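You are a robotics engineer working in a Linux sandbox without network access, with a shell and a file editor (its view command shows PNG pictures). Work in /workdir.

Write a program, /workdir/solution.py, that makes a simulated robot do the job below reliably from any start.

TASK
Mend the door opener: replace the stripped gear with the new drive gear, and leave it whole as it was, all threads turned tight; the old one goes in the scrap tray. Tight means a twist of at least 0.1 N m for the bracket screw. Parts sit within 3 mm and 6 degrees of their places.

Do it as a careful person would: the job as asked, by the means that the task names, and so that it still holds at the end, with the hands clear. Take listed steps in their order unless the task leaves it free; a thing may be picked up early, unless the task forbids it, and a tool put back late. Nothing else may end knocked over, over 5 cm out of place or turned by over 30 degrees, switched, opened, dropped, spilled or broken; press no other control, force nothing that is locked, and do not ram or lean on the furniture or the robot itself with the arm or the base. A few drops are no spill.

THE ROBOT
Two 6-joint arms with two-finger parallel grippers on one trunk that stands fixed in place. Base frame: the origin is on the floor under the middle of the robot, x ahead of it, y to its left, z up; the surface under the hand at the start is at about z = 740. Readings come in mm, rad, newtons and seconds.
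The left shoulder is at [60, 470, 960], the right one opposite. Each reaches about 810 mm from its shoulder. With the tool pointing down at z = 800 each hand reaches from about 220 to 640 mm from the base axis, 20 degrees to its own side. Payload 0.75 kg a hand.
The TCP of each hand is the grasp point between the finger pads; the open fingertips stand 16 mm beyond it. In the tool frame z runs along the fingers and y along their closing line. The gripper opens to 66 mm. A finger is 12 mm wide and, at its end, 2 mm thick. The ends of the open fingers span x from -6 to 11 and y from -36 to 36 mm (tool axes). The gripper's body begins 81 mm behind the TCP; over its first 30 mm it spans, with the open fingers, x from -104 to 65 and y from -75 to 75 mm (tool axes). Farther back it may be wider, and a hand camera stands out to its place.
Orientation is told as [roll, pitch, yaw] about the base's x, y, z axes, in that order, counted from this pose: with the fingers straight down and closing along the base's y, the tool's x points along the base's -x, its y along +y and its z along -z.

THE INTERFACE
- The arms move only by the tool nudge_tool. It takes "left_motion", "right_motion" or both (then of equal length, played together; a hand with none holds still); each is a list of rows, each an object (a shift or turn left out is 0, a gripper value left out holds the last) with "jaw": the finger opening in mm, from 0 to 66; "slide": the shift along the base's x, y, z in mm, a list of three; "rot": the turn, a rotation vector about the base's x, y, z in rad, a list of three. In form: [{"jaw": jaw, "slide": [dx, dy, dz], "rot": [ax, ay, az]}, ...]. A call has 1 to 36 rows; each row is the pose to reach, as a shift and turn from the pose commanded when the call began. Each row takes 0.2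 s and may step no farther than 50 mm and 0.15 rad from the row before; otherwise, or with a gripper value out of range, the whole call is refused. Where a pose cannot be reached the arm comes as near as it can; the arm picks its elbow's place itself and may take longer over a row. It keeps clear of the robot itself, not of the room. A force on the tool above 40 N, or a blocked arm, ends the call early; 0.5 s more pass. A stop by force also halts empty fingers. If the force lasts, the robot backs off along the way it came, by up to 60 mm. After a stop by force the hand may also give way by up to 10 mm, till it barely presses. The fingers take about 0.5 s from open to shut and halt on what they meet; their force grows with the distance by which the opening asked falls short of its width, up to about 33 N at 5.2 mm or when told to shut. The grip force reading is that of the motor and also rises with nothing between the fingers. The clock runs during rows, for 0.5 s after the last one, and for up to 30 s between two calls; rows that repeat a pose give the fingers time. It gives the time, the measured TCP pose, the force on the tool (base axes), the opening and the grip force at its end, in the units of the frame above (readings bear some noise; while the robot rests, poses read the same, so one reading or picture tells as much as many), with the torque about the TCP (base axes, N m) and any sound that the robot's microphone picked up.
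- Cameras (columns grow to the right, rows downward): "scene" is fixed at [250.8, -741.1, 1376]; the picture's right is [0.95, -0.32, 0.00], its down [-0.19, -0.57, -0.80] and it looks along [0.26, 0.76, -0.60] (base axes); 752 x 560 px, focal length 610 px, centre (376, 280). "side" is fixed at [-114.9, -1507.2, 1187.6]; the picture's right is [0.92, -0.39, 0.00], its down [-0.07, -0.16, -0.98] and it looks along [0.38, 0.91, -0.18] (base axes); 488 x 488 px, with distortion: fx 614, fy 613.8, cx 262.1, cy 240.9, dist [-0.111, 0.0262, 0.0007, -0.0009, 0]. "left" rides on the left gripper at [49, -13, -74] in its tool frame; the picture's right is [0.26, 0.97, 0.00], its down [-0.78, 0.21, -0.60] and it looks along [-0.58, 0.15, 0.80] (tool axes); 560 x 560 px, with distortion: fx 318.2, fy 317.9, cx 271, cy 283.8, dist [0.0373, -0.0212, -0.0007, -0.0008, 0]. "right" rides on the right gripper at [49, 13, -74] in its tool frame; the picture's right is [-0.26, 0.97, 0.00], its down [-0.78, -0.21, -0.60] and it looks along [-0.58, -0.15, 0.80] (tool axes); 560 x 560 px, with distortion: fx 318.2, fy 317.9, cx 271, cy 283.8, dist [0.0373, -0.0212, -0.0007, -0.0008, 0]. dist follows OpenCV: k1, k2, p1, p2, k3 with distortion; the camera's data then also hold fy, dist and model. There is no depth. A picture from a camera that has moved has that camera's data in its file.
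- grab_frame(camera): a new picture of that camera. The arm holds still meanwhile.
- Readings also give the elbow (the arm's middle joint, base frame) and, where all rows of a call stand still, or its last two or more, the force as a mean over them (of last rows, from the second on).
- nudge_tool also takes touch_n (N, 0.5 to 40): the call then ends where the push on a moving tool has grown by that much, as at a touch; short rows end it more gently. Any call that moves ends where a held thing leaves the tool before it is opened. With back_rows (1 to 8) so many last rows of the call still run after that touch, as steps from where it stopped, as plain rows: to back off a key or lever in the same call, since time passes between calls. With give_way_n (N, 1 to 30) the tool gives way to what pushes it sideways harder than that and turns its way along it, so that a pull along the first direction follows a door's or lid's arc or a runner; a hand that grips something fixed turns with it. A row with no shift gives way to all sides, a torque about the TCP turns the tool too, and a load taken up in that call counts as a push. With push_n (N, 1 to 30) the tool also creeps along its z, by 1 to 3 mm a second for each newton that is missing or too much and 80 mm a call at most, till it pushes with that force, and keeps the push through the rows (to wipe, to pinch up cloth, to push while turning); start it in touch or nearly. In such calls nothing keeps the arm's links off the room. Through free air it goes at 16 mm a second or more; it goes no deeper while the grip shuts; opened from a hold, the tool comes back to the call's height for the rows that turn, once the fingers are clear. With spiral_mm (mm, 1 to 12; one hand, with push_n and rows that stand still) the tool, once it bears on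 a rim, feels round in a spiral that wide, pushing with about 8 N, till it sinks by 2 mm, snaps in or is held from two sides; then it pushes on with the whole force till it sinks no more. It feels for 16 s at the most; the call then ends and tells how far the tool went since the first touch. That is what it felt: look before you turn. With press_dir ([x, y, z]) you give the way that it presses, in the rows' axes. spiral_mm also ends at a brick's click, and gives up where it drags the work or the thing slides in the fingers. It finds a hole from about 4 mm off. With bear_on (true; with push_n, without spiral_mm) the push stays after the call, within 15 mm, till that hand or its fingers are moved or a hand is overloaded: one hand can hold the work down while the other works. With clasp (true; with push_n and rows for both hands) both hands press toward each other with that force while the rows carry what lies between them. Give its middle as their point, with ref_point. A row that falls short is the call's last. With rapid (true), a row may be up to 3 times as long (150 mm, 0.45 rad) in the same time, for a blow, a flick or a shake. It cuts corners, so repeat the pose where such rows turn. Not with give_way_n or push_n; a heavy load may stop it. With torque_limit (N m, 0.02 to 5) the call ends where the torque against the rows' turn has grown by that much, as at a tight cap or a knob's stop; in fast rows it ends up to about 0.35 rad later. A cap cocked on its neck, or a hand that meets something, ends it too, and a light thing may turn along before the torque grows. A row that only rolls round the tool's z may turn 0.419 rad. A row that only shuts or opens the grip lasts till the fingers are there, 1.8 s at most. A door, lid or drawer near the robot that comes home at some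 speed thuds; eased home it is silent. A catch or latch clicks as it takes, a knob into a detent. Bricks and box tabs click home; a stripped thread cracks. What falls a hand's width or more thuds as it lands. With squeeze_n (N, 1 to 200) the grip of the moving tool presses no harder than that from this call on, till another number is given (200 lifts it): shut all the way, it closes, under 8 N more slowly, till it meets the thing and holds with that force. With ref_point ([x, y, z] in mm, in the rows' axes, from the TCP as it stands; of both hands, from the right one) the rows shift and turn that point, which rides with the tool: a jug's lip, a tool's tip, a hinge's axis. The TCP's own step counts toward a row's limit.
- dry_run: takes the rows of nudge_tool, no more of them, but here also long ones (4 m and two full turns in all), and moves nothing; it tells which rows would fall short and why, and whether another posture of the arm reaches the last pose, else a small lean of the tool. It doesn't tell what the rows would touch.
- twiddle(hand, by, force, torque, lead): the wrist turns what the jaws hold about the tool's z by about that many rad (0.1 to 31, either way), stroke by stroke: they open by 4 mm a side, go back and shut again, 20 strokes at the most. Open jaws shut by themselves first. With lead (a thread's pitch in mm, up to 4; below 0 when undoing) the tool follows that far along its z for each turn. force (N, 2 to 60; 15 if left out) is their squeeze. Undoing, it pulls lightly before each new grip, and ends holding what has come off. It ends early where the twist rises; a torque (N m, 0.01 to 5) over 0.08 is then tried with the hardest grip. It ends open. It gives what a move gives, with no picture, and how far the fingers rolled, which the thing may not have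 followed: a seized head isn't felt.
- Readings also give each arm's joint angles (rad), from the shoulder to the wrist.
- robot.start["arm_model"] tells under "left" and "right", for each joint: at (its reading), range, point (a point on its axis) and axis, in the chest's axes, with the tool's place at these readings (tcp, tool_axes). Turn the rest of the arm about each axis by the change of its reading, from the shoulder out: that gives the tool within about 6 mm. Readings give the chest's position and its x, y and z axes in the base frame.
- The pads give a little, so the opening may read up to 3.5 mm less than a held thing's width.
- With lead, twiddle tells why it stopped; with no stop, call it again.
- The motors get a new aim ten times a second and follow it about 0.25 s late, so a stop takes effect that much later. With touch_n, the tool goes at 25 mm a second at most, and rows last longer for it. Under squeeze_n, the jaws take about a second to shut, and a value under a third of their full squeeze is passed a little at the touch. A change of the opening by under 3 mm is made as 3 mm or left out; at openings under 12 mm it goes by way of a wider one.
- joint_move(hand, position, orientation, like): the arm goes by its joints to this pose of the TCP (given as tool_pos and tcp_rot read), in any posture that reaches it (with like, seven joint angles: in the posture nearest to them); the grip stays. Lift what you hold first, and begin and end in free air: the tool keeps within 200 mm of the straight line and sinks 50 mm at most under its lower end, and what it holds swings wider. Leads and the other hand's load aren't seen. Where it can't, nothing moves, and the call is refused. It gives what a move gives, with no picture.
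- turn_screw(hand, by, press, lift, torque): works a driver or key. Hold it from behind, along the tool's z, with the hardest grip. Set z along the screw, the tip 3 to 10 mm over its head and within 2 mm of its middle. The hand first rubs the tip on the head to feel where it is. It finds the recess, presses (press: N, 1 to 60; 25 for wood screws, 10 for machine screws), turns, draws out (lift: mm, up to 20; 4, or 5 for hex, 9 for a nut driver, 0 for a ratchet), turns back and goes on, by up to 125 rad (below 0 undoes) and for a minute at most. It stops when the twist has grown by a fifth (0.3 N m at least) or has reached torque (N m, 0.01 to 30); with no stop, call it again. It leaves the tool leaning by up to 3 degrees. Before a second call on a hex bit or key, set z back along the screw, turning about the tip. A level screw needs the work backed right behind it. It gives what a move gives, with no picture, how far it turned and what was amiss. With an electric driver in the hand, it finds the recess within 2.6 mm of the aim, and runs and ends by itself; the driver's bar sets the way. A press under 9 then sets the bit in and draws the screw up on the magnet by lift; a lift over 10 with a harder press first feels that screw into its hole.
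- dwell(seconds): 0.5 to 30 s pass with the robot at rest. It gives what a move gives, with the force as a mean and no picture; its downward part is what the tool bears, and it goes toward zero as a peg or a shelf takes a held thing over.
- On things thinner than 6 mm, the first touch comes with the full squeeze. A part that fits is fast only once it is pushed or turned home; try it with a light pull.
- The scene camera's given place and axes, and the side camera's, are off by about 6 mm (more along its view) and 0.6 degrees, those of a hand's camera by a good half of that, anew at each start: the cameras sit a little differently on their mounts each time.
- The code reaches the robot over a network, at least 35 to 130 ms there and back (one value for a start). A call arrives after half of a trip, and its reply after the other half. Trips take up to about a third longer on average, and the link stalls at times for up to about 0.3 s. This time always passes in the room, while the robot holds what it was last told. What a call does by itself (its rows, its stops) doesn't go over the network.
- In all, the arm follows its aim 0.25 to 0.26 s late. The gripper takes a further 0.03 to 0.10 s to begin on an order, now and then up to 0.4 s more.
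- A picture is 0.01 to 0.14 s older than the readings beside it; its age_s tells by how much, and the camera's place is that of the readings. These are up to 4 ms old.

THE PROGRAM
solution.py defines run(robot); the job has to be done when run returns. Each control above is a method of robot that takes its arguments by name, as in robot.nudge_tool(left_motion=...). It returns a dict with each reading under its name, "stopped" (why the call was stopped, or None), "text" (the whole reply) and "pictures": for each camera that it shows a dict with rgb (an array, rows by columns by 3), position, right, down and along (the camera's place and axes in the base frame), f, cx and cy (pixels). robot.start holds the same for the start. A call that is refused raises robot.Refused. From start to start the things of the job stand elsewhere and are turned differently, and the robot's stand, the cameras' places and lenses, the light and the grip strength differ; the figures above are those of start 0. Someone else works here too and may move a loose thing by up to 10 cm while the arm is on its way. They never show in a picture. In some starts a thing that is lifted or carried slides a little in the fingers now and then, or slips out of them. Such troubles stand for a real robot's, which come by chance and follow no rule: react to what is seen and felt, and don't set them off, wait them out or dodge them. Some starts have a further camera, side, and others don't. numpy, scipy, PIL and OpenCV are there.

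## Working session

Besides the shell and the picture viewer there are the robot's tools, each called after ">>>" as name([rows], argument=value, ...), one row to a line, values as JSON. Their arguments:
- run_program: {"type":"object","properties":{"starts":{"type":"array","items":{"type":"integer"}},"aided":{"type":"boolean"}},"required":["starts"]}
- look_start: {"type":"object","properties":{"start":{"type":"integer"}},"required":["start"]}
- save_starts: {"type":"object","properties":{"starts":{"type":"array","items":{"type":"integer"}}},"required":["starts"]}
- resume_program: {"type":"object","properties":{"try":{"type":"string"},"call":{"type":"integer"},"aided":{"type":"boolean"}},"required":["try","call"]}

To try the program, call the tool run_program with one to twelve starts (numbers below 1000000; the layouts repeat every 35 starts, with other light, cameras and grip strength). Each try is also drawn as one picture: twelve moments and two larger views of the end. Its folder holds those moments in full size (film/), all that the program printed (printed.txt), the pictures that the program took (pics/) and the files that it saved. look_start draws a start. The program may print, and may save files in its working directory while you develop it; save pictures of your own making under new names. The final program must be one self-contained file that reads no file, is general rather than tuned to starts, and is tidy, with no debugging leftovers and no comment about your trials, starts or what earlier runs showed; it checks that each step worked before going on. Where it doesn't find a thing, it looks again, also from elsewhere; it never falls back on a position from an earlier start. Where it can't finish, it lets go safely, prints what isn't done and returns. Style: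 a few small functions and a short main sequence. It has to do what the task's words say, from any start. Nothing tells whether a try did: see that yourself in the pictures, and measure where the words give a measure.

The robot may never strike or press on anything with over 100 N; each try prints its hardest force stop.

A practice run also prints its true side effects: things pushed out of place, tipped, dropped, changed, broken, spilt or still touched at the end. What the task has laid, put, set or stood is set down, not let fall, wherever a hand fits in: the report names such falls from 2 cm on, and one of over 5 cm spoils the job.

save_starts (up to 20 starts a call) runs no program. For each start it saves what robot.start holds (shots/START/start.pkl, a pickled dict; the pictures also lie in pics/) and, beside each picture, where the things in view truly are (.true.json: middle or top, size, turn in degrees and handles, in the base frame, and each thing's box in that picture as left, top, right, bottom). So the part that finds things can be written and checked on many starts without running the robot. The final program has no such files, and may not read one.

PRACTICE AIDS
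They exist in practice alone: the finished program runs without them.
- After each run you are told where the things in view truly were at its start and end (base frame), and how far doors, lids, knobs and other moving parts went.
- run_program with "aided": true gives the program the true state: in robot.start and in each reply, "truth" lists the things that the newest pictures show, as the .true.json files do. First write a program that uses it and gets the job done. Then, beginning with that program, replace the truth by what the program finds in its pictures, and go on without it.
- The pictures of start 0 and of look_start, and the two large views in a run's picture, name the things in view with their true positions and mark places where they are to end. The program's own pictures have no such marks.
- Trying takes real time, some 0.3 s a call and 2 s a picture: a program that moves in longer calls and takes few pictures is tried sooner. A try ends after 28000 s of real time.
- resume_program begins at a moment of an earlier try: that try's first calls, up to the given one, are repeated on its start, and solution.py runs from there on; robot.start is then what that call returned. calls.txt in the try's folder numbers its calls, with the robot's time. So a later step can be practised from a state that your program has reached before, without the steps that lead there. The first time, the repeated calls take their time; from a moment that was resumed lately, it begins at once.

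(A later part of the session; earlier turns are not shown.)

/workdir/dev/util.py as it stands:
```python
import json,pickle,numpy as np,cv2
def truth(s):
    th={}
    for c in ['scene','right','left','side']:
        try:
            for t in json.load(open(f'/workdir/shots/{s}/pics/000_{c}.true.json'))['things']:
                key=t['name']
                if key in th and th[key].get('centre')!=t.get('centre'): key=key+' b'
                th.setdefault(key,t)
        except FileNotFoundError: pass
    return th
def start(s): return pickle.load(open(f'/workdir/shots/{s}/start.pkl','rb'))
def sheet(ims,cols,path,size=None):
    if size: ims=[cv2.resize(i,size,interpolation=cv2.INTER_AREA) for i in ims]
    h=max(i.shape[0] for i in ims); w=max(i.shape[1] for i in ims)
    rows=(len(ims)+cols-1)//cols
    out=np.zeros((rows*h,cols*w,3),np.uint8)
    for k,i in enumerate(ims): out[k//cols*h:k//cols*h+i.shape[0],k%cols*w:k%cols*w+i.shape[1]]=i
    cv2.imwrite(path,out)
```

>>> run_program(starts=[105,106,107,109,110,111,120,127,128,130,131,137], aided=true)

```text
start 105: the program ran to its end; ended at 1462 s after 920 calls; force stops 0; side effects: none; picture: runs/068_start105/film.png
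truly, at the start (base frame, mm): new drive gear middle [483.0, 324.0, 755.0], turned -6.0 degrees; bearing bracket middle [450.0, -40.0, 818.0], turned -90.0 degrees; chain sprocket middle [450.0, -40.0, 833.0], turned -90.0 degrees; bracket screw middle [450.0, -98.0, 811.0], turned -90.0 degrees; shaft cap middle [450.0, -40.0, 851.0], turned -90.0 degrees; stripped gear middle [450.0, -40.0, 789.0], turned -90.0 degrees; scrap tray inside top [547.0, -323.0, 744.0], turned 4.0 degrees; cross screwdriver middle [424.0, -339.0, 848.0], turned -96.0 degrees; screw block middle [408.0, -278.0, 775.0], turned -78.0 degrees
truly, at the end (base frame, mm): new drive gear middle [450.0, -40.0, 789.0], turned -33.0 degrees; bearing bracket middle [449.0, -40.0, 818.0], turned -91.0 degrees; chain sprocket middle [450.0, -40.0, 833.0], turned -96.0 degrees; bracket screw middle [450.0, 18.0, 811.0], turned -161.0 degrees; bracket screw middle [450.0, -98.0, 811.0], turned -35.0 degrees; shaft cap middle [450.0, -40.0, 851.0], turned -94.0 degrees; stripped gear middle [555.0, -316.0, 759.0], turned -160.0 degrees; scrap tray inside top [547.0, -323.0, 744.0], turned 4.0 degrees; cross screwdriver middle [417.0, -342.0, 848.0], turned -31.0 degrees; screw block middle [408.0, -278.0, 775.0], turned -78.0 degrees; scrap tray middle [547.0, -323.0, 754.0], turned -86.0 degrees
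 920  1462 ## end 17 cpu 30.80

start 106: the program ran to its end; ended at 1458 s after 920 calls; force stops 1, the hardest at 40 N; side effects: none; picture: runs/068_start106/film.png
truly, at the start (base frame, mm): new drive gear middle [377.0, 179.0, 755.0], turned -69.0 degrees; bearing bracket middle [450.0, -90.0, 818.0], turned -90.0 degrees; chain sprocket middle [450.0, -90.0, 833.0], turned -90.0 degrees; bracket screw middle [450.0, -32.0, 811.0], turned -90.0 degrees; bracket screw middle [450.0, -148.0, 811.0], turned -90.0 degrees; shaft cap middle [450.0, -90.0, 851.0], turned -90.0 degrees; stripped gear middle [450.0, -90.0, 789.0], turned -90.0 degrees; scrap tray inside top [601.0, -303.0, 744.0], turned 0.0 degrees; cross screwdriver middle [458.0, -364.0, 848.0], turned -91.0 degrees; screw block middle [437.0, -304.0, 775.0], turned -73.0 degrees; scrap tray middle [601.0, -303.0, 754.0], turned -90.0 degrees
truly, at the end (base frame, mm): new drive gear middle [450.0, -90.0, 789.0], turned 166.0 degrees; bearing bracket middle [450.0, -90.0, 818.0], turned -90.0 degrees; chain sprocket middle [450.0, -90.0, 833.0], turned -99.0 degrees; bracket screw middle [450.0, -32.0, 811.0], turned -99.0 degrees; bracket screw middle [450.0, -148.0, 811.0], turned -64.0 degrees; shaft cap middle [450.0, -90.0, 851.0], turned -99.0 degrees; stripped gear middle [604.0, -301.0, 759.0], turned -77.0 degrees; scrap tray inside top [601.0, -303.0, 744.0], turned 0.0 degrees; cross screwdriver middle [453.0, -367.0, 848.0], turned -26.0 degrees; screw block middle [437.0, -304.0, 775.0], turned -73.0 degrees
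 920  1458 ## end 17 cpu 31.54

start 107: the program ran to its end; ended at 1519 s after 1001 calls; force stops 1, the hardest at 42 N; side effects: opn driver is still touched; picture: runs/068_start107/film.png
truly, at the start (base frame, mm): new drive gear middle [603.0, 124.0, 755.0], turned 151.0 degrees; bearing bracket middle [450.0, 60.0, 818.0], turned -90.0 degrees; chain sprocket middle [450.0, 60.0, 833.0], turned -90.0 degrees; bracket screw middle [450.0, 118.0, 811.0], turned -90.0 degrees; bracket screw middle [450.0, 2.0, 811.0], turned -90.0 degrees; shaft cap middle [450.0, 60.0, 851.0], turned -90.0 degrees; stripped gear middle [450.0, 60.0, 789.0], turned -90.0 degrees; scrap tray inside top [627.0, -147.0, 744.0], turned 11.0 degrees; cross screwdriver middle [332.0, -287.0, 848.0], turned -124.0 degrees; screw block middle [346.0, -225.0, 775.0], turned -106.0 degrees
truly, at the end (base frame, mm): new drive gear middle [450.0, 60.0, 789.0], turned 97.0 degrees; bearing bracket middle [450.0, 61.0, 818.0], turned -89.0 degrees; chain sprocket middle [310.0, -22.0, 748.0], turned -98.0 degrees; bracket screw middle [450.0, 118.0, 811.0], turned 170.0 degrees; bracket screw middle [450.0, 2.0, 811.0], turned -97.0 degrees; shaft cap middle [335.0, 63.0, 748.0], turned -99.0 degrees; stripped gear middle [627.0, -145.0, 759.0], turned -112.0 degrees; scrap tray inside top [627.0, -147.0, 744.0], turned 11.0 degrees; cross screwdriver middle [445.0, -28.0, 953.0], turned -75.0 degrees; screw block middle [346.0, -225.0, 775.0], turned -106.0 degrees; scrap tray middle [627.0, -147.0, 754.0], turned -79.0 degrees; leaflet middle [808.0, 171.0, 873.0], turned -101.0 degrees
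<run_path>.Failed: the tip of the screwdriver was not seen
1001  1518 ## FAILED in 12

start 109: the program ran to its end; ended at 1200 s after 759 calls; force stops 0; side effects: none; picture: runs/068_start109/film.png
truly, at the start (base frame, mm): new drive gear middle [366.0, 326.0, 755.0], turned 27.0 degrees; bearing bracket middle [350.0, 60.0, 818.0], turned -90.0 degrees; chain sprocket middle [350.0, 60.0, 833.0], turned -90.0 degrees; bracket screw middle [350.0, 118.0, 811.0], turned -90.0 degrees; bracket screw middle [350.0, 2.0, 811.0], turned -90.0 degrees; shaft cap middle [350.0, 60.0, 851.0], turned -90.0 degrees; stripped gear middle [350.0, 60.0, 789.0], turned -90.0 degrees; scrap tray inside top [466.0, -116.0, 744.0], turned 13.0 degrees; cross screwdriver middle [315.0, -286.0, 848.0], turned -118.0 degrees; screw block middle [323.0, -224.0, 775.0], turned -100.0 degrees; scrap tray middle [466.0, -116.0, 754.0], turned -77.0 degrees; leaflet middle [698.0, 137.0, 873.0], turned -90.0 degrees
truly, at the end (base frame, mm): new drive gear middle [350.0, 60.0, 789.0], turned -19.0 degrees; bearing bracket middle [350.0, 60.0, 818.0], turned -89.0 degrees; chain sprocket middle [321.0, 406.0, 748.0], turned -49.0 degrees; bracket screw middle [350.0, 118.0, 811.0], turned -83.0 degrees; bracket screw middle [350.0, 2.0, 811.0], turned -48.0 degrees; shaft cap middle [264.0, 307.0, 748.0], turned -74.0 degrees; stripped gear middle [468.0, -112.0, 759.0], turned -132.0 degrees; scrap tray inside top [467.0, -116.0, 744.0], turned 13.0 degrees; cross screwdriver middle [315.0, -286.0, 848.0], turned -118.0 degrees; screw block middle [323.0, -224.0, 775.0], turned -100.0 degrees; scrap tray middle [467.0, -116.0, 754.0], turned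 -77.0 degrees
<run_path>.Failed: the screwdriver was not seen standing in its block
 759  1200 ## FAILED in 11

start 110: the program ran to its end; ended at 1386 s after 894 calls; force stops 2, the hardest at 47 N; side effects: none; picture: runs/068_start110/film.png
truly, at the start (base frame, mm): new drive gear middle [399.0, 272.0, 755.0], turned -113.0 degrees; bearing bracket middle [400.0, -40.0, 818.0], turned -90.0 degrees; chain sprocket middle [400.0, -40.0, 833.0], turned -90.0 degrees; bracket screw middle [400.0, 18.0, 811.0], turned -90.0 degrees; bracket screw middle [400.0, -98.0, 811.0], turned -90.0 degrees; shaft cap middle [400.0, -40.0, 851.0], turned -90.0 degrees; stripped gear middle [400.0, -40.0, 789.0], turned -90.0 degrees; scrap tray inside top [538.0, -281.0, 744.0], turned -7.0 degrees; cross screwdriver middle [424.0, -335.0, 848.0], turned -105.0 degrees; screw block middle [418.0, -272.0, 775.0], turned -87.0 degrees
truly, at the end (base frame, mm): new drive gear middle [400.0, -40.0, 789.0], turned -158.0 degrees; bearing bracket middle [400.0, -40.0, 818.0], turned -91.0 degrees; chain sprocket middle [400.0, -40.0, 833.0], turned -92.0 degrees; bracket screw middle [400.0, 18.0, 811.0], turned -137.0 degrees; bracket screw middle [400.0, -98.0, 811.0], turned -138.0 degrees; shaft cap middle [400.0, -40.0, 851.0], turned -53.0 degrees; stripped gear middle [540.0, -274.0, 759.0], turned -173.0 degrees; scrap tray inside top [538.0, -281.0, 744.0], turned -7.0 degrees; cross screwdriver middle [424.0, -336.0, 848.0], turned -99.0 degrees; screw block middle [418.0, -272.0, 775.0], turned -87.0 degrees; scrap tray middle [538.0, -281.0, 754.0], turned -97.0 degrees
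 894  1386 ## end 17 cpu 31.79

start 111: the program ran to its end; ended at 1588 s after 973 calls; force stops 0; side effects: none; picture: runs/068_start111/film.png
truly, at the start (base frame, mm): new drive gear middle [635.0, 357.0, 755.0], turned 88.0 degrees; bearing bracket middle [400.0, 10.0, 818.0], turned -90.0 degrees; chain sprocket middle [400.0, 10.0, 833.0], turned -90.0 degrees; bracket screw middle [400.0, 68.0, 811.0], turned -90.0 degrees; bracket screw middle [400.0, -48.0, 811.0], turned -90.0 degrees; shaft cap middle [400.0, 10.0, 851.0], turned -90.0 degrees; stripped gear middle [400.0, 10.0, 789.0], turned -90.0 degrees; scrap tray inside top [520.0, -204.0, 744.0], turned 21.0 degrees; cross screwdriver middle [294.0, -321.0, 848.0], turned -114.0 degrees; screw block middle [299.0, -258.0, 775.0], turned -96.0 degrees; scrap tray middle [520.0, -204.0, 754.0], turned -69.0 degrees
truly, at the end (base frame, mm): new drive gear middle [400.0, 10.0, 789.0], turned 7.0 degrees; bearing bracket middle [400.0, 10.0, 818.0], turned -91.0 degrees; chain sprocket middle [400.0, 9.0, 833.0], turned -92.0 degrees; bracket screw middle [400.0, 68.0, 811.0], turned -90.0 degrees; bracket screw middle [400.0, -48.0, 811.0], turned -108.0 degrees; shaft cap middle [400.0, 10.0, 851.0], turned -111.0 degrees; stripped gear middle [521.0, -205.0, 759.0], turned -162.0 degrees; scrap tray inside top [520.0, -204.0, 744.0], turned 21.0 degrees; cross screwdriver middle [295.0, -323.0, 848.0], turned -143.0 degrees; screw block middle [299.0, -258.0, 775.0], turned -96.0 degrees; scrap tray middle [520.0, -204.0, 754.0], turned -69.0 degrees
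 973  1588 ## end 17 cpu 40.22

start 120: the program ran to its end; ended at 1181 s after 665 calls; force stops 0; side effects: opn bridge is still touched; picture: runs/068_start120/film.png
truly, at the start (base frame, mm): new drive gear middle [464.0, 322.0, 755.0], turned -63.0 degrees; bearing bracket middle [400.0, 60.0, 818.0], turned -90.0 degrees; chain sprocket middle [400.0, 60.0, 833.0], turned -90.0 degrees; bracket screw middle [400.0, 118.0, 811.0], turned -90.0 degrees; bracket screw middle [400.0, 2.0, 811.0], turned -90.0 degrees; shaft cap middle [400.0, 60.0, 851.0], turned -90.0 degrees; stripped gear middle [400.0, 60.0, 789.0], turned -90.0 degrees; scrap tray inside top [529.0, -180.0, 744.0], turned 1.0 degrees; cross screwdriver middle [404.0, -317.0, 848.0], turned -94.0 degrees; screw block middle [386.0, -256.0, 775.0], turned -76.0 degrees; scrap tray middle [529.0, -180.0, 754.0], turned -89.0 degrees
truly, at the end (base frame, mm): new drive gear middle [400.0, 60.0, 789.0], turned -94.0 degrees; bearing bracket middle [400.0, 67.0, 896.0], turned -89.0 degrees; chain sprocket middle [267.0, -17.0, 748.0], turned -105.0 degrees; bracket screw middle [399.0, 122.0, 907.0], turned -20.0 degrees; bracket screw middle [402.0, 13.0, 869.0], turned -113.0 degrees; shaft cap middle [291.0, 82.0, 748.0], turned -99.0 degrees; stripped gear middle [536.0, -180.0, 759.0], turned -96.0 degrees; scrap tray inside top [529.0, -180.0, 744.0], turned 1.0 degrees; cross screwdriver middle [404.0, -317.0, 848.0], turned -94.0 degrees; scrap tray middle [529.0, -180.0, 754.0], turned -89.0 degrees; screw block middle [386.0, -256.0, 775.0], turned -76.0 degrees; leaflet middle [742.0, -42.0, 873.0], turned -87.0 degrees
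<run_path>.Failed: the bracket does not go down
 665  1181 ## FAILED in 8

start 127: the program ran to its end; ended at 1449 s after 910 calls; force stops 1, the hardest at 43 N; side effects: none; picture: runs/068_start127/film.png
truly, at the start (base frame, mm): new drive gear middle [487.0, 181.0, 755.0], turned -106.0 degrees; bearing bracket middle [450.0, -140.0, 818.0], turned -90.0 degrees; chain sprocket middle [450.0, -140.0, 833.0], turned -90.0 degrees; bracket screw middle [450.0, -82.0, 811.0], turned -90.0 degrees; bracket screw middle [450.0, -198.0, 811.0], turned -90.0 degrees; shaft cap middle [450.0, -140.0, 851.0], turned -90.0 degrees; stripped gear middle [450.0, -140.0, 789.0], turned -90.0 degrees; scrap tray inside top [562.0, -351.0, 744.0], turned -17.0 degrees; cross screwdriver middle [384.0, -501.0, 848.0], turned -78.0 degrees; screw block middle [349.0, -447.0, 775.0], turned -60.0 degrees; scrap tray middle [562.0, -351.0, 754.0], turned -107.0 degrees
truly, at the end (base frame, mm): new drive gear middle [450.0, -140.0, 789.0], turned 165.0 degrees; bearing bracket middle [450.0, -139.0, 818.0], turned -90.0 degrees; chain sprocket middle [450.0, -140.0, 833.0], turned -103.0 degrees; bracket screw middle [450.0, -82.0, 811.0], turned -103.0 degrees; bracket screw middle [450.0, -198.0, 811.0], turned -126.0 degrees; shaft cap middle [450.0, -140.0, 851.0], turned -92.0 degrees; stripped gear middle [565.0, -346.0, 759.0], turned -76.0 degrees; scrap tray inside top [563.0, -351.0, 744.0], turned -17.0 degrees; cross screwdriver middle [378.0, -504.0, 848.0], turned -24.0 degrees; screw block middle [350.0, -447.0, 775.0], turned -60.0 degrees; scrap tray middle [563.0, -351.0, 754.0], turned -107.0 degrees
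 910  1449 ## end 17 cpu 31.73

start 128: the program ran to its end; ended at 1407 s after 822 calls; force stops 2, the hardest at 40 N; side effects: none; picture: runs/068_start128/film.png
truly, at the start (base frame, mm): new drive gear middle [505.0, 149.0, 755.0], turned 157.0 degrees; bearing bracket middle [350.0, -40.0, 818.0], turned -90.0 degrees; chain sprocket middle [350.0, -40.0, 833.0], turned -90.0 degrees; bracket screw middle [350.0, 18.0, 811.0], turned -90.0 degrees; bracket screw middle [350.0, -98.0, 811.0], turned -90.0 degrees; shaft cap middle [350.0, -40.0, 851.0], turned -90.0 degrees; stripped gear middle [350.0, -40.0, 789.0], turned -90.0 degrees; scrap tray inside top [496.0, -286.0, 744.0], turned -14.0 degrees; cross screwdriver middle [325.0, -303.0, 848.0], turned -111.0 degrees; screw block middle [325.0, -240.0, 775.0], turned -93.0 degrees; scrap tray middle [496.0, -286.0, 754.0], turned -104.0 degrees; leaflet middle [709.0, -2.0, 873.0], turned -87.0 degrees
truly, at the end (base frame, mm): new drive gear middle [350.0, -40.0, 789.0], turned -166.0 degrees; bearing bracket middle [350.0, -40.0, 818.0], turned -90.0 degrees; chain sprocket middle [312.0, -412.0, 748.0], turned -128.0 degrees; bracket screw middle [350.0, 18.0, 811.0], turned -124.0 degrees; bracket screw middle [350.0, -98.0, 811.0], turned -177.0 degrees; shaft cap middle [416.0, -196.0, 748.0], turned -107.0 degrees; stripped gear middle [498.0, -280.0, 759.0], turned -143.0 degrees; scrap tray inside top [496.0, -286.0, 744.0], turned -14.0 degrees; cross screwdriver middle [318.0, -303.0, 848.0], turned -43.0 degrees; screw block middle [325.0, -240.0, 775.0], turned -93.0 degrees; scrap tray middle [496.0, -286.0, 754.0], turned -104.0 degrees
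<run_path>.Failed: the screwdriver was not seen standing in its block
 822  1407 ## FAILED in 13

start 130: the program ran to its end; ended at 1496 s after 942 calls; force stops 2, the hardest at 42 N; side effects: none; picture: runs/068_start130/film.png
truly, at the start (base frame, mm): new drive gear middle [492.0, 149.0, 755.0], turned -155.0 degrees; bearing bracket middle [350.0, -90.0, 818.0], turned -90.0 degrees; chain sprocket middle [350.0, -90.0, 833.0], turned -90.0 degrees; bracket screw middle [350.0, -32.0, 811.0], turned -90.0 degrees; bracket screw middle [350.0, -148.0, 811.0], turned -90.0 degrees; shaft cap middle [350.0, -90.0, 851.0], turned -90.0 degrees; stripped gear middle [350.0, -90.0, 789.0], turned -90.0 degrees; scrap tray inside top [498.0, -344.0, 744.0], turned 18.0 degrees; cross screwdriver middle [307.0, -377.0, 848.0], turned -129.0 degrees; screw block middle [326.0, -316.0, 775.0], turned -111.0 degrees; scrap tray middle [498.0, -344.0, 754.0], turned -72.0 degrees
truly, at the end (base frame, mm): new drive gear middle [350.0, -89.0, 789.0], turned -120.0 degrees; bearing bracket middle [350.0, -89.0, 818.0], turned -91.0 degrees; chain sprocket middle [350.0, -90.0, 833.0], turned -87.0 degrees; bracket screw middle [350.0, -32.0, 811.0], turned -121.0 degrees; bracket screw middle [350.0, -148.0, 811.0], turned -134.0 degrees; shaft cap middle [350.0, -90.0, 851.0], turned -88.0 degrees; stripped gear middle [500.0, -343.0, 759.0], turned -145.0 degrees; scrap tray inside top [499.0, -344.0, 744.0], turned 18.0 degrees; cross screwdriver middle [303.0, -373.0, 848.0], turned -78.0 degrees; screw block middle [327.0, -317.0, 775.0], turned -110.0 degrees; scrap tray middle [499.0, -344.0, 754.0], turned -72.0 degrees
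 942  1496 ## end 17 cpu 45.25

start 131: the program ran to its end; ended at 1415 s after 886 calls; force stops 0; side effects: none; picture: runs/068_start131/film.png
truly, at the start (base frame, mm): new drive gear middle [585.0, 292.0, 755.0], turned 28.0 degrees; bearing bracket middle [450.0, 10.0, 818.0], turned -90.0 degrees; chain sprocket middle [450.0, 10.0, 833.0], turned -90.0 degrees; bracket screw middle [450.0, 68.0, 811.0], turned -90.0 degrees; bracket screw middle [450.0, -48.0, 811.0], turned -90.0 degrees; shaft cap middle [450.0, 10.0, 851.0], turned -90.0 degrees; stripped gear middle [450.0, 10.0, 789.0], turned -90.0 degrees; scrap tray inside top [578.0, -189.0, 744.0], turned -7.0 degrees; cross screwdriver middle [398.0, -365.0, 848.0], turned -110.0 degrees; screw block middle [397.0, -301.0, 775.0], turned -92.0 degrees; scrap tray middle [578.0, -189.0, 754.0], turned -97.0 degrees
truly, at the end (base frame, mm): new drive gear middle [450.0, 10.0, 789.0], turned -44.0 degrees; bearing bracket middle [450.0, 11.0, 818.0], turned -91.0 degrees; chain sprocket middle [450.0, 10.0, 833.0], turned -87.0 degrees; bracket screw middle [450.0, 68.0, 811.0], turned 151.0 degrees; bracket screw middle [450.0, -48.0, 811.0], turned -99.0 degrees; shaft cap middle [450.0, 10.0, 851.0], turned -89.0 degrees; stripped gear middle [587.0, -196.0, 759.0], turned -106.0 degrees; scrap tray inside top [578.0, -189.0, 744.0], turned -7.0 degrees; cross screwdriver middle [403.0, -365.0, 848.0], turned -113.0 degrees; screw block middle [400.0, -301.0, 775.0], turned -90.0 degrees
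 886  1415 ## end 17 cpu 34.72

start 137: the program ran to its end; ended at 1721 s after 1072 calls; force stops 2, the hardest at 40 N; side effects: none; picture: runs/068_start137/film.png
truly, at the start (base frame, mm): new drive gear middle [612.0, 176.0, 755.0], turned 76.0 degrees; bearing bracket middle [450.0, 60.0, 818.0], turned -90.0 degrees; chain sprocket middle [450.0, 60.0, 833.0], turned -90.0 degrees; bracket screw middle [450.0, 118.0, 811.0], turned -90.0 degrees; bracket screw middle [450.0, 2.0, 811.0], turned -90.0 degrees; shaft cap middle [450.0, 60.0, 851.0], turned -90.0 degrees; stripped gear middle [450.0, 60.0, 789.0], turned -90.0 degrees; scrap tray inside top [674.0, -151.0, 744.0], turned -35.0 degrees; cross screwdriver middle [349.0, -235.0, 848.0], turned -121.0 degrees; screw block middle [360.0, -173.0, 775.0], turned -103.0 degrees; scrap tray middle [674.0, -151.0, 754.0], turned -125.0 degrees
truly, at the end (base frame, mm): new drive gear middle [450.0, 60.0, 789.0], turned 78.0 degrees; bearing bracket middle [450.0, 59.0, 818.0], turned -89.0 degrees; chain sprocket middle [450.0, 60.0, 833.0], turned -83.0 degrees; bracket screw middle [450.0, 118.0, 811.0], turned 89.0 degrees; bracket screw middle [450.0, 2.0, 811.0], turned -116.0 degrees; shaft cap middle [450.0, 60.0, 851.0], turned -88.0 degrees; stripped gear middle [681.0, -149.0, 759.0], turned -107.0 degrees; scrap tray inside top [674.0, -151.0, 744.0], turned -35.0 degrees; cross screwdriver middle [346.0, -233.0, 848.0], turned -101.0 degrees; screw block middle [361.0, -173.0, 775.0], turned -103.0 degrees
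1072  1720 ## end 17 cpu 36.23
```

```bash
cd /workdir/dev; python3 sm.py 68; grep -v "land\|locate\|route" ../runs/068_start109/say.txt | grep -A40 "## 11" | cut -c1-200 | head -60; cat v2.py
```

```text
068_start105 ## end 17 rocks 8:2 14:1 15:1 sweeps 3
    [7] 373 the new gear is not where it was
068_start106 ## end 17 rocks 8:2 14:1 15:2 sweeps 2
    [10] 705 FORCE; [15] 883 the shaft cap is not where it was
068_start107 ## FAILED in rocks  sweeps 2
    [3] 177 SLIP x5; [3] 291 FORCE; [12] 911 the tip of the screwdriver was not seen x7; [12]  Failed: the tip of the screwdriver was not seen
068_start109 ## FAILED in rocks 7:2 sweeps 0
    [11] 687 the screwdriver was not seen standing in its block x7; [11]  Failed: the screwdriver was not seen standing in its block
068_start110 ## end 17 rocks 2:1 6:1 sweeps 2
    [2] 57 the sprocket is not in the hand; [2] 58 FORCE; [9] 568 FORCE
068_start111 ## end 17 rocks 5:1 7:2 15:1 sweeps 3
    [5] 313 SLIP; [5] 315 the bracket is not in the hand; [7] 394 the new gear has moved; [11] 727 the screwdriver was not seen standing in its block; [14] 889 SLIP; [14] 890 the sprocket is not in the hand
068_start120 ## FAILED in rocks 8:42 sweeps 0
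    [8] 461 the bracket does not go down x7; [8]  Failed: the bracket does not go down
068_start127 ## end 17 rocks 8:1 14:3 15:1 sweeps 2
    [10] 687 FORCE
068_start128 ## FAILED in rocks 8:1 sweeps 2
    [9] 547 FORCE; [10] 657 FORCE; [13] 774 the screwdriver was not seen standing in its block x7; [13]  Failed: the screwdriver was not seen standing in its block
068_start130 ## end 17 rocks 6:4 7:1 14:2 15:1 sweeps 2
    [6] 390 the scrap tray has moved; [9] 615 FORCE; [10] 731 FORCE; [13] 848 the screwdriver was not seen standing in its block
068_start131 ## end 17 rocks 5:2 6:1 8:2 14:2 sweeps 2
068_start137 ## end 17 rocks 5:8 6:6 sweeps 4
    [5] 335 FORCE x2; [5] 449 the bracket does not come up
 677  1092 ## 11 tighten the right screw
 682  1102 block [-1.51 -4.99 -0.35] 0.48
 682  1102    * cross screwdriver [315.0, -286.0, 848.0] -118.00 86
 682  1102    * screw block [323.0, -224.0, 775.0] -100.00 0
 684  1104 find screwdriver block None 0.00
 687  1107 find screwdriver block [ 318.31 -225.5   739.59] 0.90
 687  1107 driver [  3.85   1.45 195.  ]
 687  1107 MISSED the screwdriver was not seen standing in its block
 694  1117 block [-1.82 -4.51 -0.79] 0.53
 694  1117    * cross screwdriver [315.0, -286.0, 848.0] -118.00 86
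 694  1117    * screw block [323.0, -224.0, 775.0] -100.00 0
 696  1119 find screwdriver block None 0.00
 699  1123 find screwdriver block [ 318.17 -225.35  738.65] 0.88
 699  1123 driver [  2.04   1.29 195.  ]
 699  1123 MISSED the screwdriver was not seen standing in its block
 706  1133 block [-2.02 -5.31 -0.56] 0.54
 706  1133    * cross screwdriver [315.0, -286.0, 848.0] -118.00 86
 706  1133    * screw block [323.0, -224.0, 775.0] -100.00 0
 708  1134 find screwdriver block None 0.00
 711  1138 find screwdriver block [ 317.95 -225.39  738.6 ] 0.89
 711  1138 driver [  2.27  -0.67 195.  ]
 711  1138 MISSED the screwdriver was not seen standing in its block
 718  1148 block [-1.18 -5.99 -0.29] 0.54
 718  1148    * cross screwdriver [315.0, -286.0, 848.0] -118.00 86
 718  1148    * screw block [323.0, -224.0, 775.0] -100.00 0
 720  1150 find screwdriver block None 0.00
 723  1154 find screwdriver block [ 317.95 -225.12  738.43] 0.88
 723  1154 driver [  2.3   -0.95 195.  ]
 723  1154 MISSED the screwdriver was not seen standing in its block
 730  1164 block [-0.91 -6.08 -0.45] 0.53
 730  1164    * cross screwdriver [315.0, -286.0, 848.0] -118.00 86
 730  1164    * screw block [323.0, -224.0, 775.0] -100.00 0
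 732  1165 find screwdriver block None 0.00
 735  1169 find screwdriver block [ 317.88 -225.4   738.8 ] 0.89
 735  1169 driver [  2.32  -0.66 195.  ]
 735  1169 MISSED the screwdriver was not seen standing in its block
 742  1179 block [-0.29 -5.52  0.48] 0.52
 742  1179    * cross screwdriver [315.0, -286.0, 848.0] -118.00 86
 742  1179    * screw block [323.0, -224.0, 775.0] -100.00 0
 744  1180 find screwdriver block None 0.00
 747  1184 find screwdriver block [ 318.04 -225.52  738.95] 0.89
"""v2.py run:start:call ... whole pictures with all known outlines"""
from nt import *
ims=[]; th=make_things(); cache={}
for a in sys.argv[1:]:
    r,s,n=map(int,a.split(':')); d=rundir(r,s)
    cache[d]=load(d,range(n,n+12))
    v=[v for v in cache[d] if v.n>=n][0]; im=bgr(v)
    for k,(T,held) in v.things.items():
        if T is None and held is not None and v.tool is not None: T=v.tool@held
        if T is not None and th[k].edges is not None: draw(v,th[k].edges[::2],T,im,(0,255,0) if k!='opener' else (255,255,0))
    ims.append(label(cv2.resize(im,(480,480*im.shape[0]//im.shape[1]),interpolation=cv2.INTER_AREA),f'{s}:{v.n}'))
sheet(ims,min(len(ims),4),'/workdir/dev/a.png')
```

```bash
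cd /workdir/dev; grep -v "land\|locate\|route" ../runs/068_start128/say.txt | grep -A22 "## 13" | cut -c1-200; python3 v2.py 68:109:682 68:128:774 68:130:848 68:111:727 68:105:700 68:127:720 68:107:905 68:107:910; cat nt.py
```

```text
 745  1292 ## 13 put the screwdriver back
 753  1304 dark [244.65  61.34] [ 9 33] 0.40703848
 753  1304 tip [ 52.51   1.11 121.72] [ 285.19 -277.94  841.63]
 753  1304    * cross screwdriver [299.0, -294.0, 945.0] -68.00 87
 753  1304 block [ 1.55  6.14 -0.76] 0.66
 753  1304 pinpoint [-0.98 -1.2  -0.  ] 0.69
 763  1319    ease [ 0.94  1.4  48.52] [4.  4.3 0.2]
 764  1321    ease [ 0.32  1.69 34.35] [0.  0.7 2.5]
 765  1323    ease [ 1.6   0.94 20.82] [0.5 0.  1.5]
 766  1325    ease [1.01 0.36 6.86] [ 0.8 -0.4  2.4]
 767  1327    ease [2.43 1.21 1.07] [-3.5 -0.9 13.8]
 767  1327 stood [2.43 1.21 1.07] [-3.5 -0.9 13.8]
 772  1336 block [-1.77 -6.92  1.18] 0.50
 772  1336    * cross screwdriver [318.0, -303.0, 848.0] -43.00 87
 772  1336    * screw block [325.0, -240.0, 775.0] -93.00 0
 774  1338 find screwdriver block [ 308.45 -227.46  738.87] 0.99
 774  1338 driver [ -9.6   -3.66 195.  ]
 774  1338 MISSED the screwdriver was not seen standing in its block
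 780  1348 block [-0.25 -6.19 -0.07] 0.48
 780  1348    * cross screwdriver [318.0, -303.0, 848.0] -43.00 87
 780  1348    * screw block [325.0, -240.0, 775.0] -93.00 0
 782  1350 find screwdriver block [ 308.46 -227.49  738.85] 0.99
 782  1350 driver [ -9.62  -3.64 195.  ]
import pickle,glob,sys
exec(''.join(open(f).read()+'\n' for f in sorted(glob.glob('/workdir/dev/p/[a-y]_*.py'))))
from util import sheet,truth,start
np.set_printoptions(precision=2,suppress=True,linewidth=220)
def say(*a): pass
def rundirs(r): return sorted(glob.glob(f'/workdir/runs/{r:03d}_*'))
def rundir(r,s=None): return [d for d in rundirs(r) if s is None or d.endswith(f'start{s}')][0]
def load(d,only=None):
    out=[]
    for n in pickle.load(open(d+'/notes.pkl','rb')):
        if only is not None and n['n'] not in only: continue
        p=n['pic']; v=View.__new__(View); im=cv2.imdecode(p['rgb'],1).astype(np.float32); v.rgb=np.dstack([im,1.5*im.max(2)-im.min(2)]); v.img=cv2.GaussianBlur(v.rgb,(0,0),.8)
        v.f,v.c,v.dist,v.T=p['f'],p['c'],p['dist'],p['T']; v.hidden=np.unpackbits(p['hidden'])[:v.rgb[...,0].size].reshape(v.rgb.shape[:2])
        v.n,v.cam,v.tool,v.gap,v.truth,v.things=n['n'],n['cam'],n['tool'],n['gap'],n['truth'],n['things']; out.append(v)
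    return out
def bgr(v): return v.rgb.astype(np.uint8)[...,2::-1].copy()
def draw(v,E,T,im=None,col=(0,255,0),k=1):
    im=bgr(v) if im is None else im
    for u in lay(v,E,T)[1]: cv2.circle(im,tuple(((u+.5)*k).astype(int).clip(-9999,9999)),1,col,-1)
    return im
def label(im,t): cv2.putText(im,str(t),(4,18),0,.6,(255,0,255),2); return im
def top(v,c,z,half,px=400,step=10):
    g=np.linspace(-half,half,px); X,Y=np.meshgrid(g,-g); P=np.stack([X+c[0],Y+c[1],0*X+z],-1); u=v.project(P).astype(np.float32)
    im=cv2.remap(v.rgb,u[...,0],u[...,1],cv2.INTER_CUBIC).clip(0,255).astype(np.uint8)[...,2::-1].copy()
    for a in np.arange(-(half//step)*step,half,step):
        for b in np.arange(-(half//step)*step,half,step):
            cv2.circle(im,(int((a+half)/2/half*(px-1)+.5),int((b+half)/2/half*(px-1)+.5)),2 if a==0 or b==0 else 1,(0,255,0),-1)
    return im
import zlib
def benches(d):
    """per call: a bench with its state"""
    for n,s in sorted(pickle.load(open(d+'/states.pkl','rb')).items()):
        _,_,(things,arms,loads,table,now)=pickle.loads(zlib.decompress(s))
        b=Bench.__new__(Bench); b.things=make_things(); b.__dict__.update(b.things); b.now=now; b.arms=[]
        for k,dd in things.items(): b.things[k].__dict__.update(dd)
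        for dd,l in zip(arms,loads):
            a=Arm.__new__(Arm); a.__dict__.update(dd,bench=b,load=b.things[l[0]] if l else None); b.arms.append(a)
        b.left,b.right=b.arms; b.table=np.unpackbits(table)[:MAP[...,0].size].reshape(MAP.shape[:2]).astype(bool)
        yield n,bTraceback (most recent call last):
  File "/workdir/dev/v2.py", line 7, in <module>
    v=[v for v in cache[d] if v.n>=n][0]; im=bgr(v)
      ~~~~~~~~~~~~~~~~~~~~~~~~~~~~~~~^^^
IndexError: list index out of range
```

View /workdir/dev/a.png

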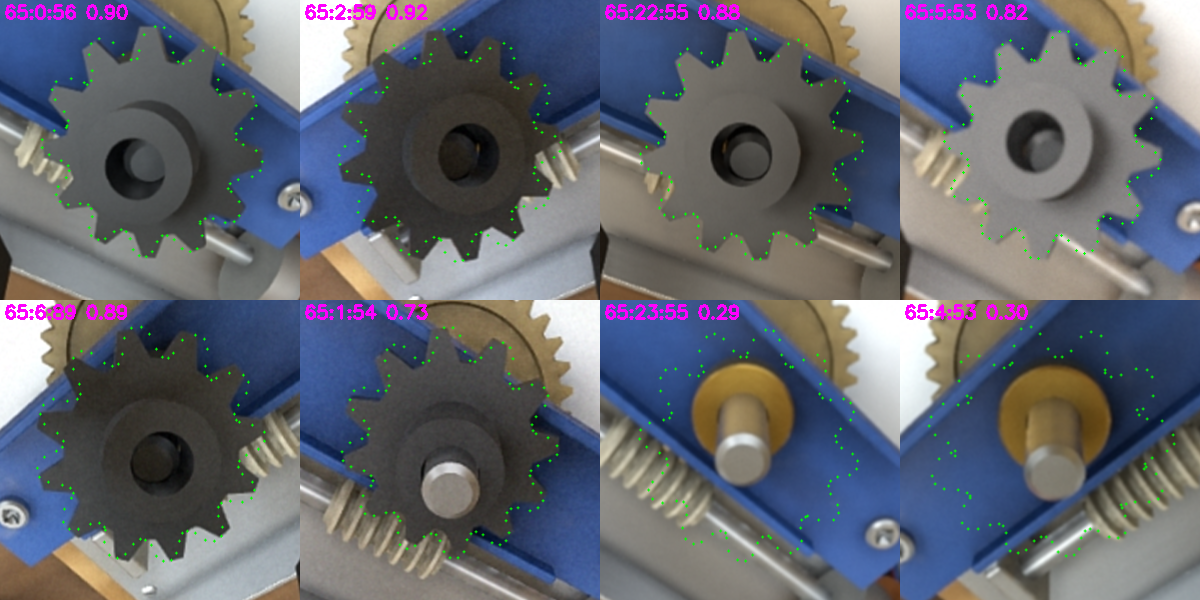

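```bash
cd /workdir/dev; grep -h "block \[" ../runs/068_*/say.txt ../runs/059_*/say.txt ../runs/057_*/say.txt | grep -v "find\|\*" | awk '{print $NF}' | sort | uniq -c | awk '{printf "%s:%s ", $2,$1}'; echo;  grep -v "land\|locate\|route\|sweep" ../runs/068_start107/say.txt | grep -A32 "## 11" | cut -c1-200; python3 v2.py 68:109:682 68:128:772 68:130:846 68:111:722 68:128:753 68:109:687 68:107:905 68:107:910
```

```text
0.02:1 0.33:1 0.44:1 0.48:3 0.49:2 0.50:4 0.51:3 0.52:1 0.53:4 0.54:4 0.55:5 0.56:4 0.57:5 0.58:4 0.59:3 0.60:3 0.61:2 0.62:1 0.63:5 0.64:1 0.65:3 0.66:1 0.67:3 0.68:2 0.69:2 0.70:1 0.71:2 0.72:2 0.74:2 0.76:1 0.77:2 0.80:1 0.81:1 0.82:1 0.83:1 0.84:2 0.85:1 0.86:2 0.87:3 0.88:1 0.89:2 0.90:1 0.91:2 
 827  1277 ## 11 tighten the right screw
 832  1287 block [-0.07  2.69 -0.62] 0.74
 832  1287    * cross screwdriver [332.0, -287.0, 848.0] -124.00 86
 832  1287    * screw block [346.0, -225.0, 775.0] -106.00 0
 832  1287 driver [  5.74   0.34 195.  ]
 836  1296 pinched [1.19 0.34 0.89] 25.7 [ 4.5  2.7 -0.6]
 837  1300 lifted [-0.34  0.21 86.15] 25.6 [-0.3  0.5 -5.8]
 843  1307 dark [249.94  46.53] [ 9 11] 0.5121462
 843  1307 tip [ 56.38   0.01 121.25] [456.16  13.19 836.81]
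 843  1307    * cross screwdriver [445.0, -14.0, 940.0] -9.00 89
 843  1307 pinpoint [-0.2   0.33  0.  ] 0.87
 843  1307 lean 0.06 0.00
 856  1328 ## 12 tighten the left screw
 862  1334 dark [249.79  48.19] [10 13] 0.5014148
 862  1334 tip [ 55.76  -0.28 121.53] [454.44  11.95 837.13]
 862  1334    * cross screwdriver [444.0, -14.0, 940.0] -10.00 89
 865  1337 pinpoint [0.2  0.09 0.  ] 1.00
 865  1337 lean 0.32 0.24
 905  1398 dark [238.44  55.44] [12 34] 0.69428605
 911  1403 dark [239.33  57.44] [12 32] 0.6770012
 911  1403 MISSED the tip of the screwdriver was not seen
 920  1418 dark [238.53  48.62] [12 41] 0.6775931
 926  1422 dark [238.53  49.87] [12 40] 0.7177184
 926  1422 MISSED the tip of the screwdriver was not seen
 935  1437 dark [238.91  46.03] [14 43] 0.66232574
 941  1441 dark [240.29  52.65] [12 37] 0.704585
 941  1441 MISSED the tip of the screwdriver was not seen
 950  1456 dark [240.41  49.28] [14 40] 0.70609725
 956  1461 dark [240.41  49.28] [14 40] 0.70609725
 956  1461 MISSED the tip of the screwdriver was not seen
 965  1475 dark [240.53  53.31] [12 36] 0.71908224
 971  1480 dark [240.38  52.59] [12 37] 0.7134705
 971  1480 MISSED the tip of the screwdriver was not seen
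```

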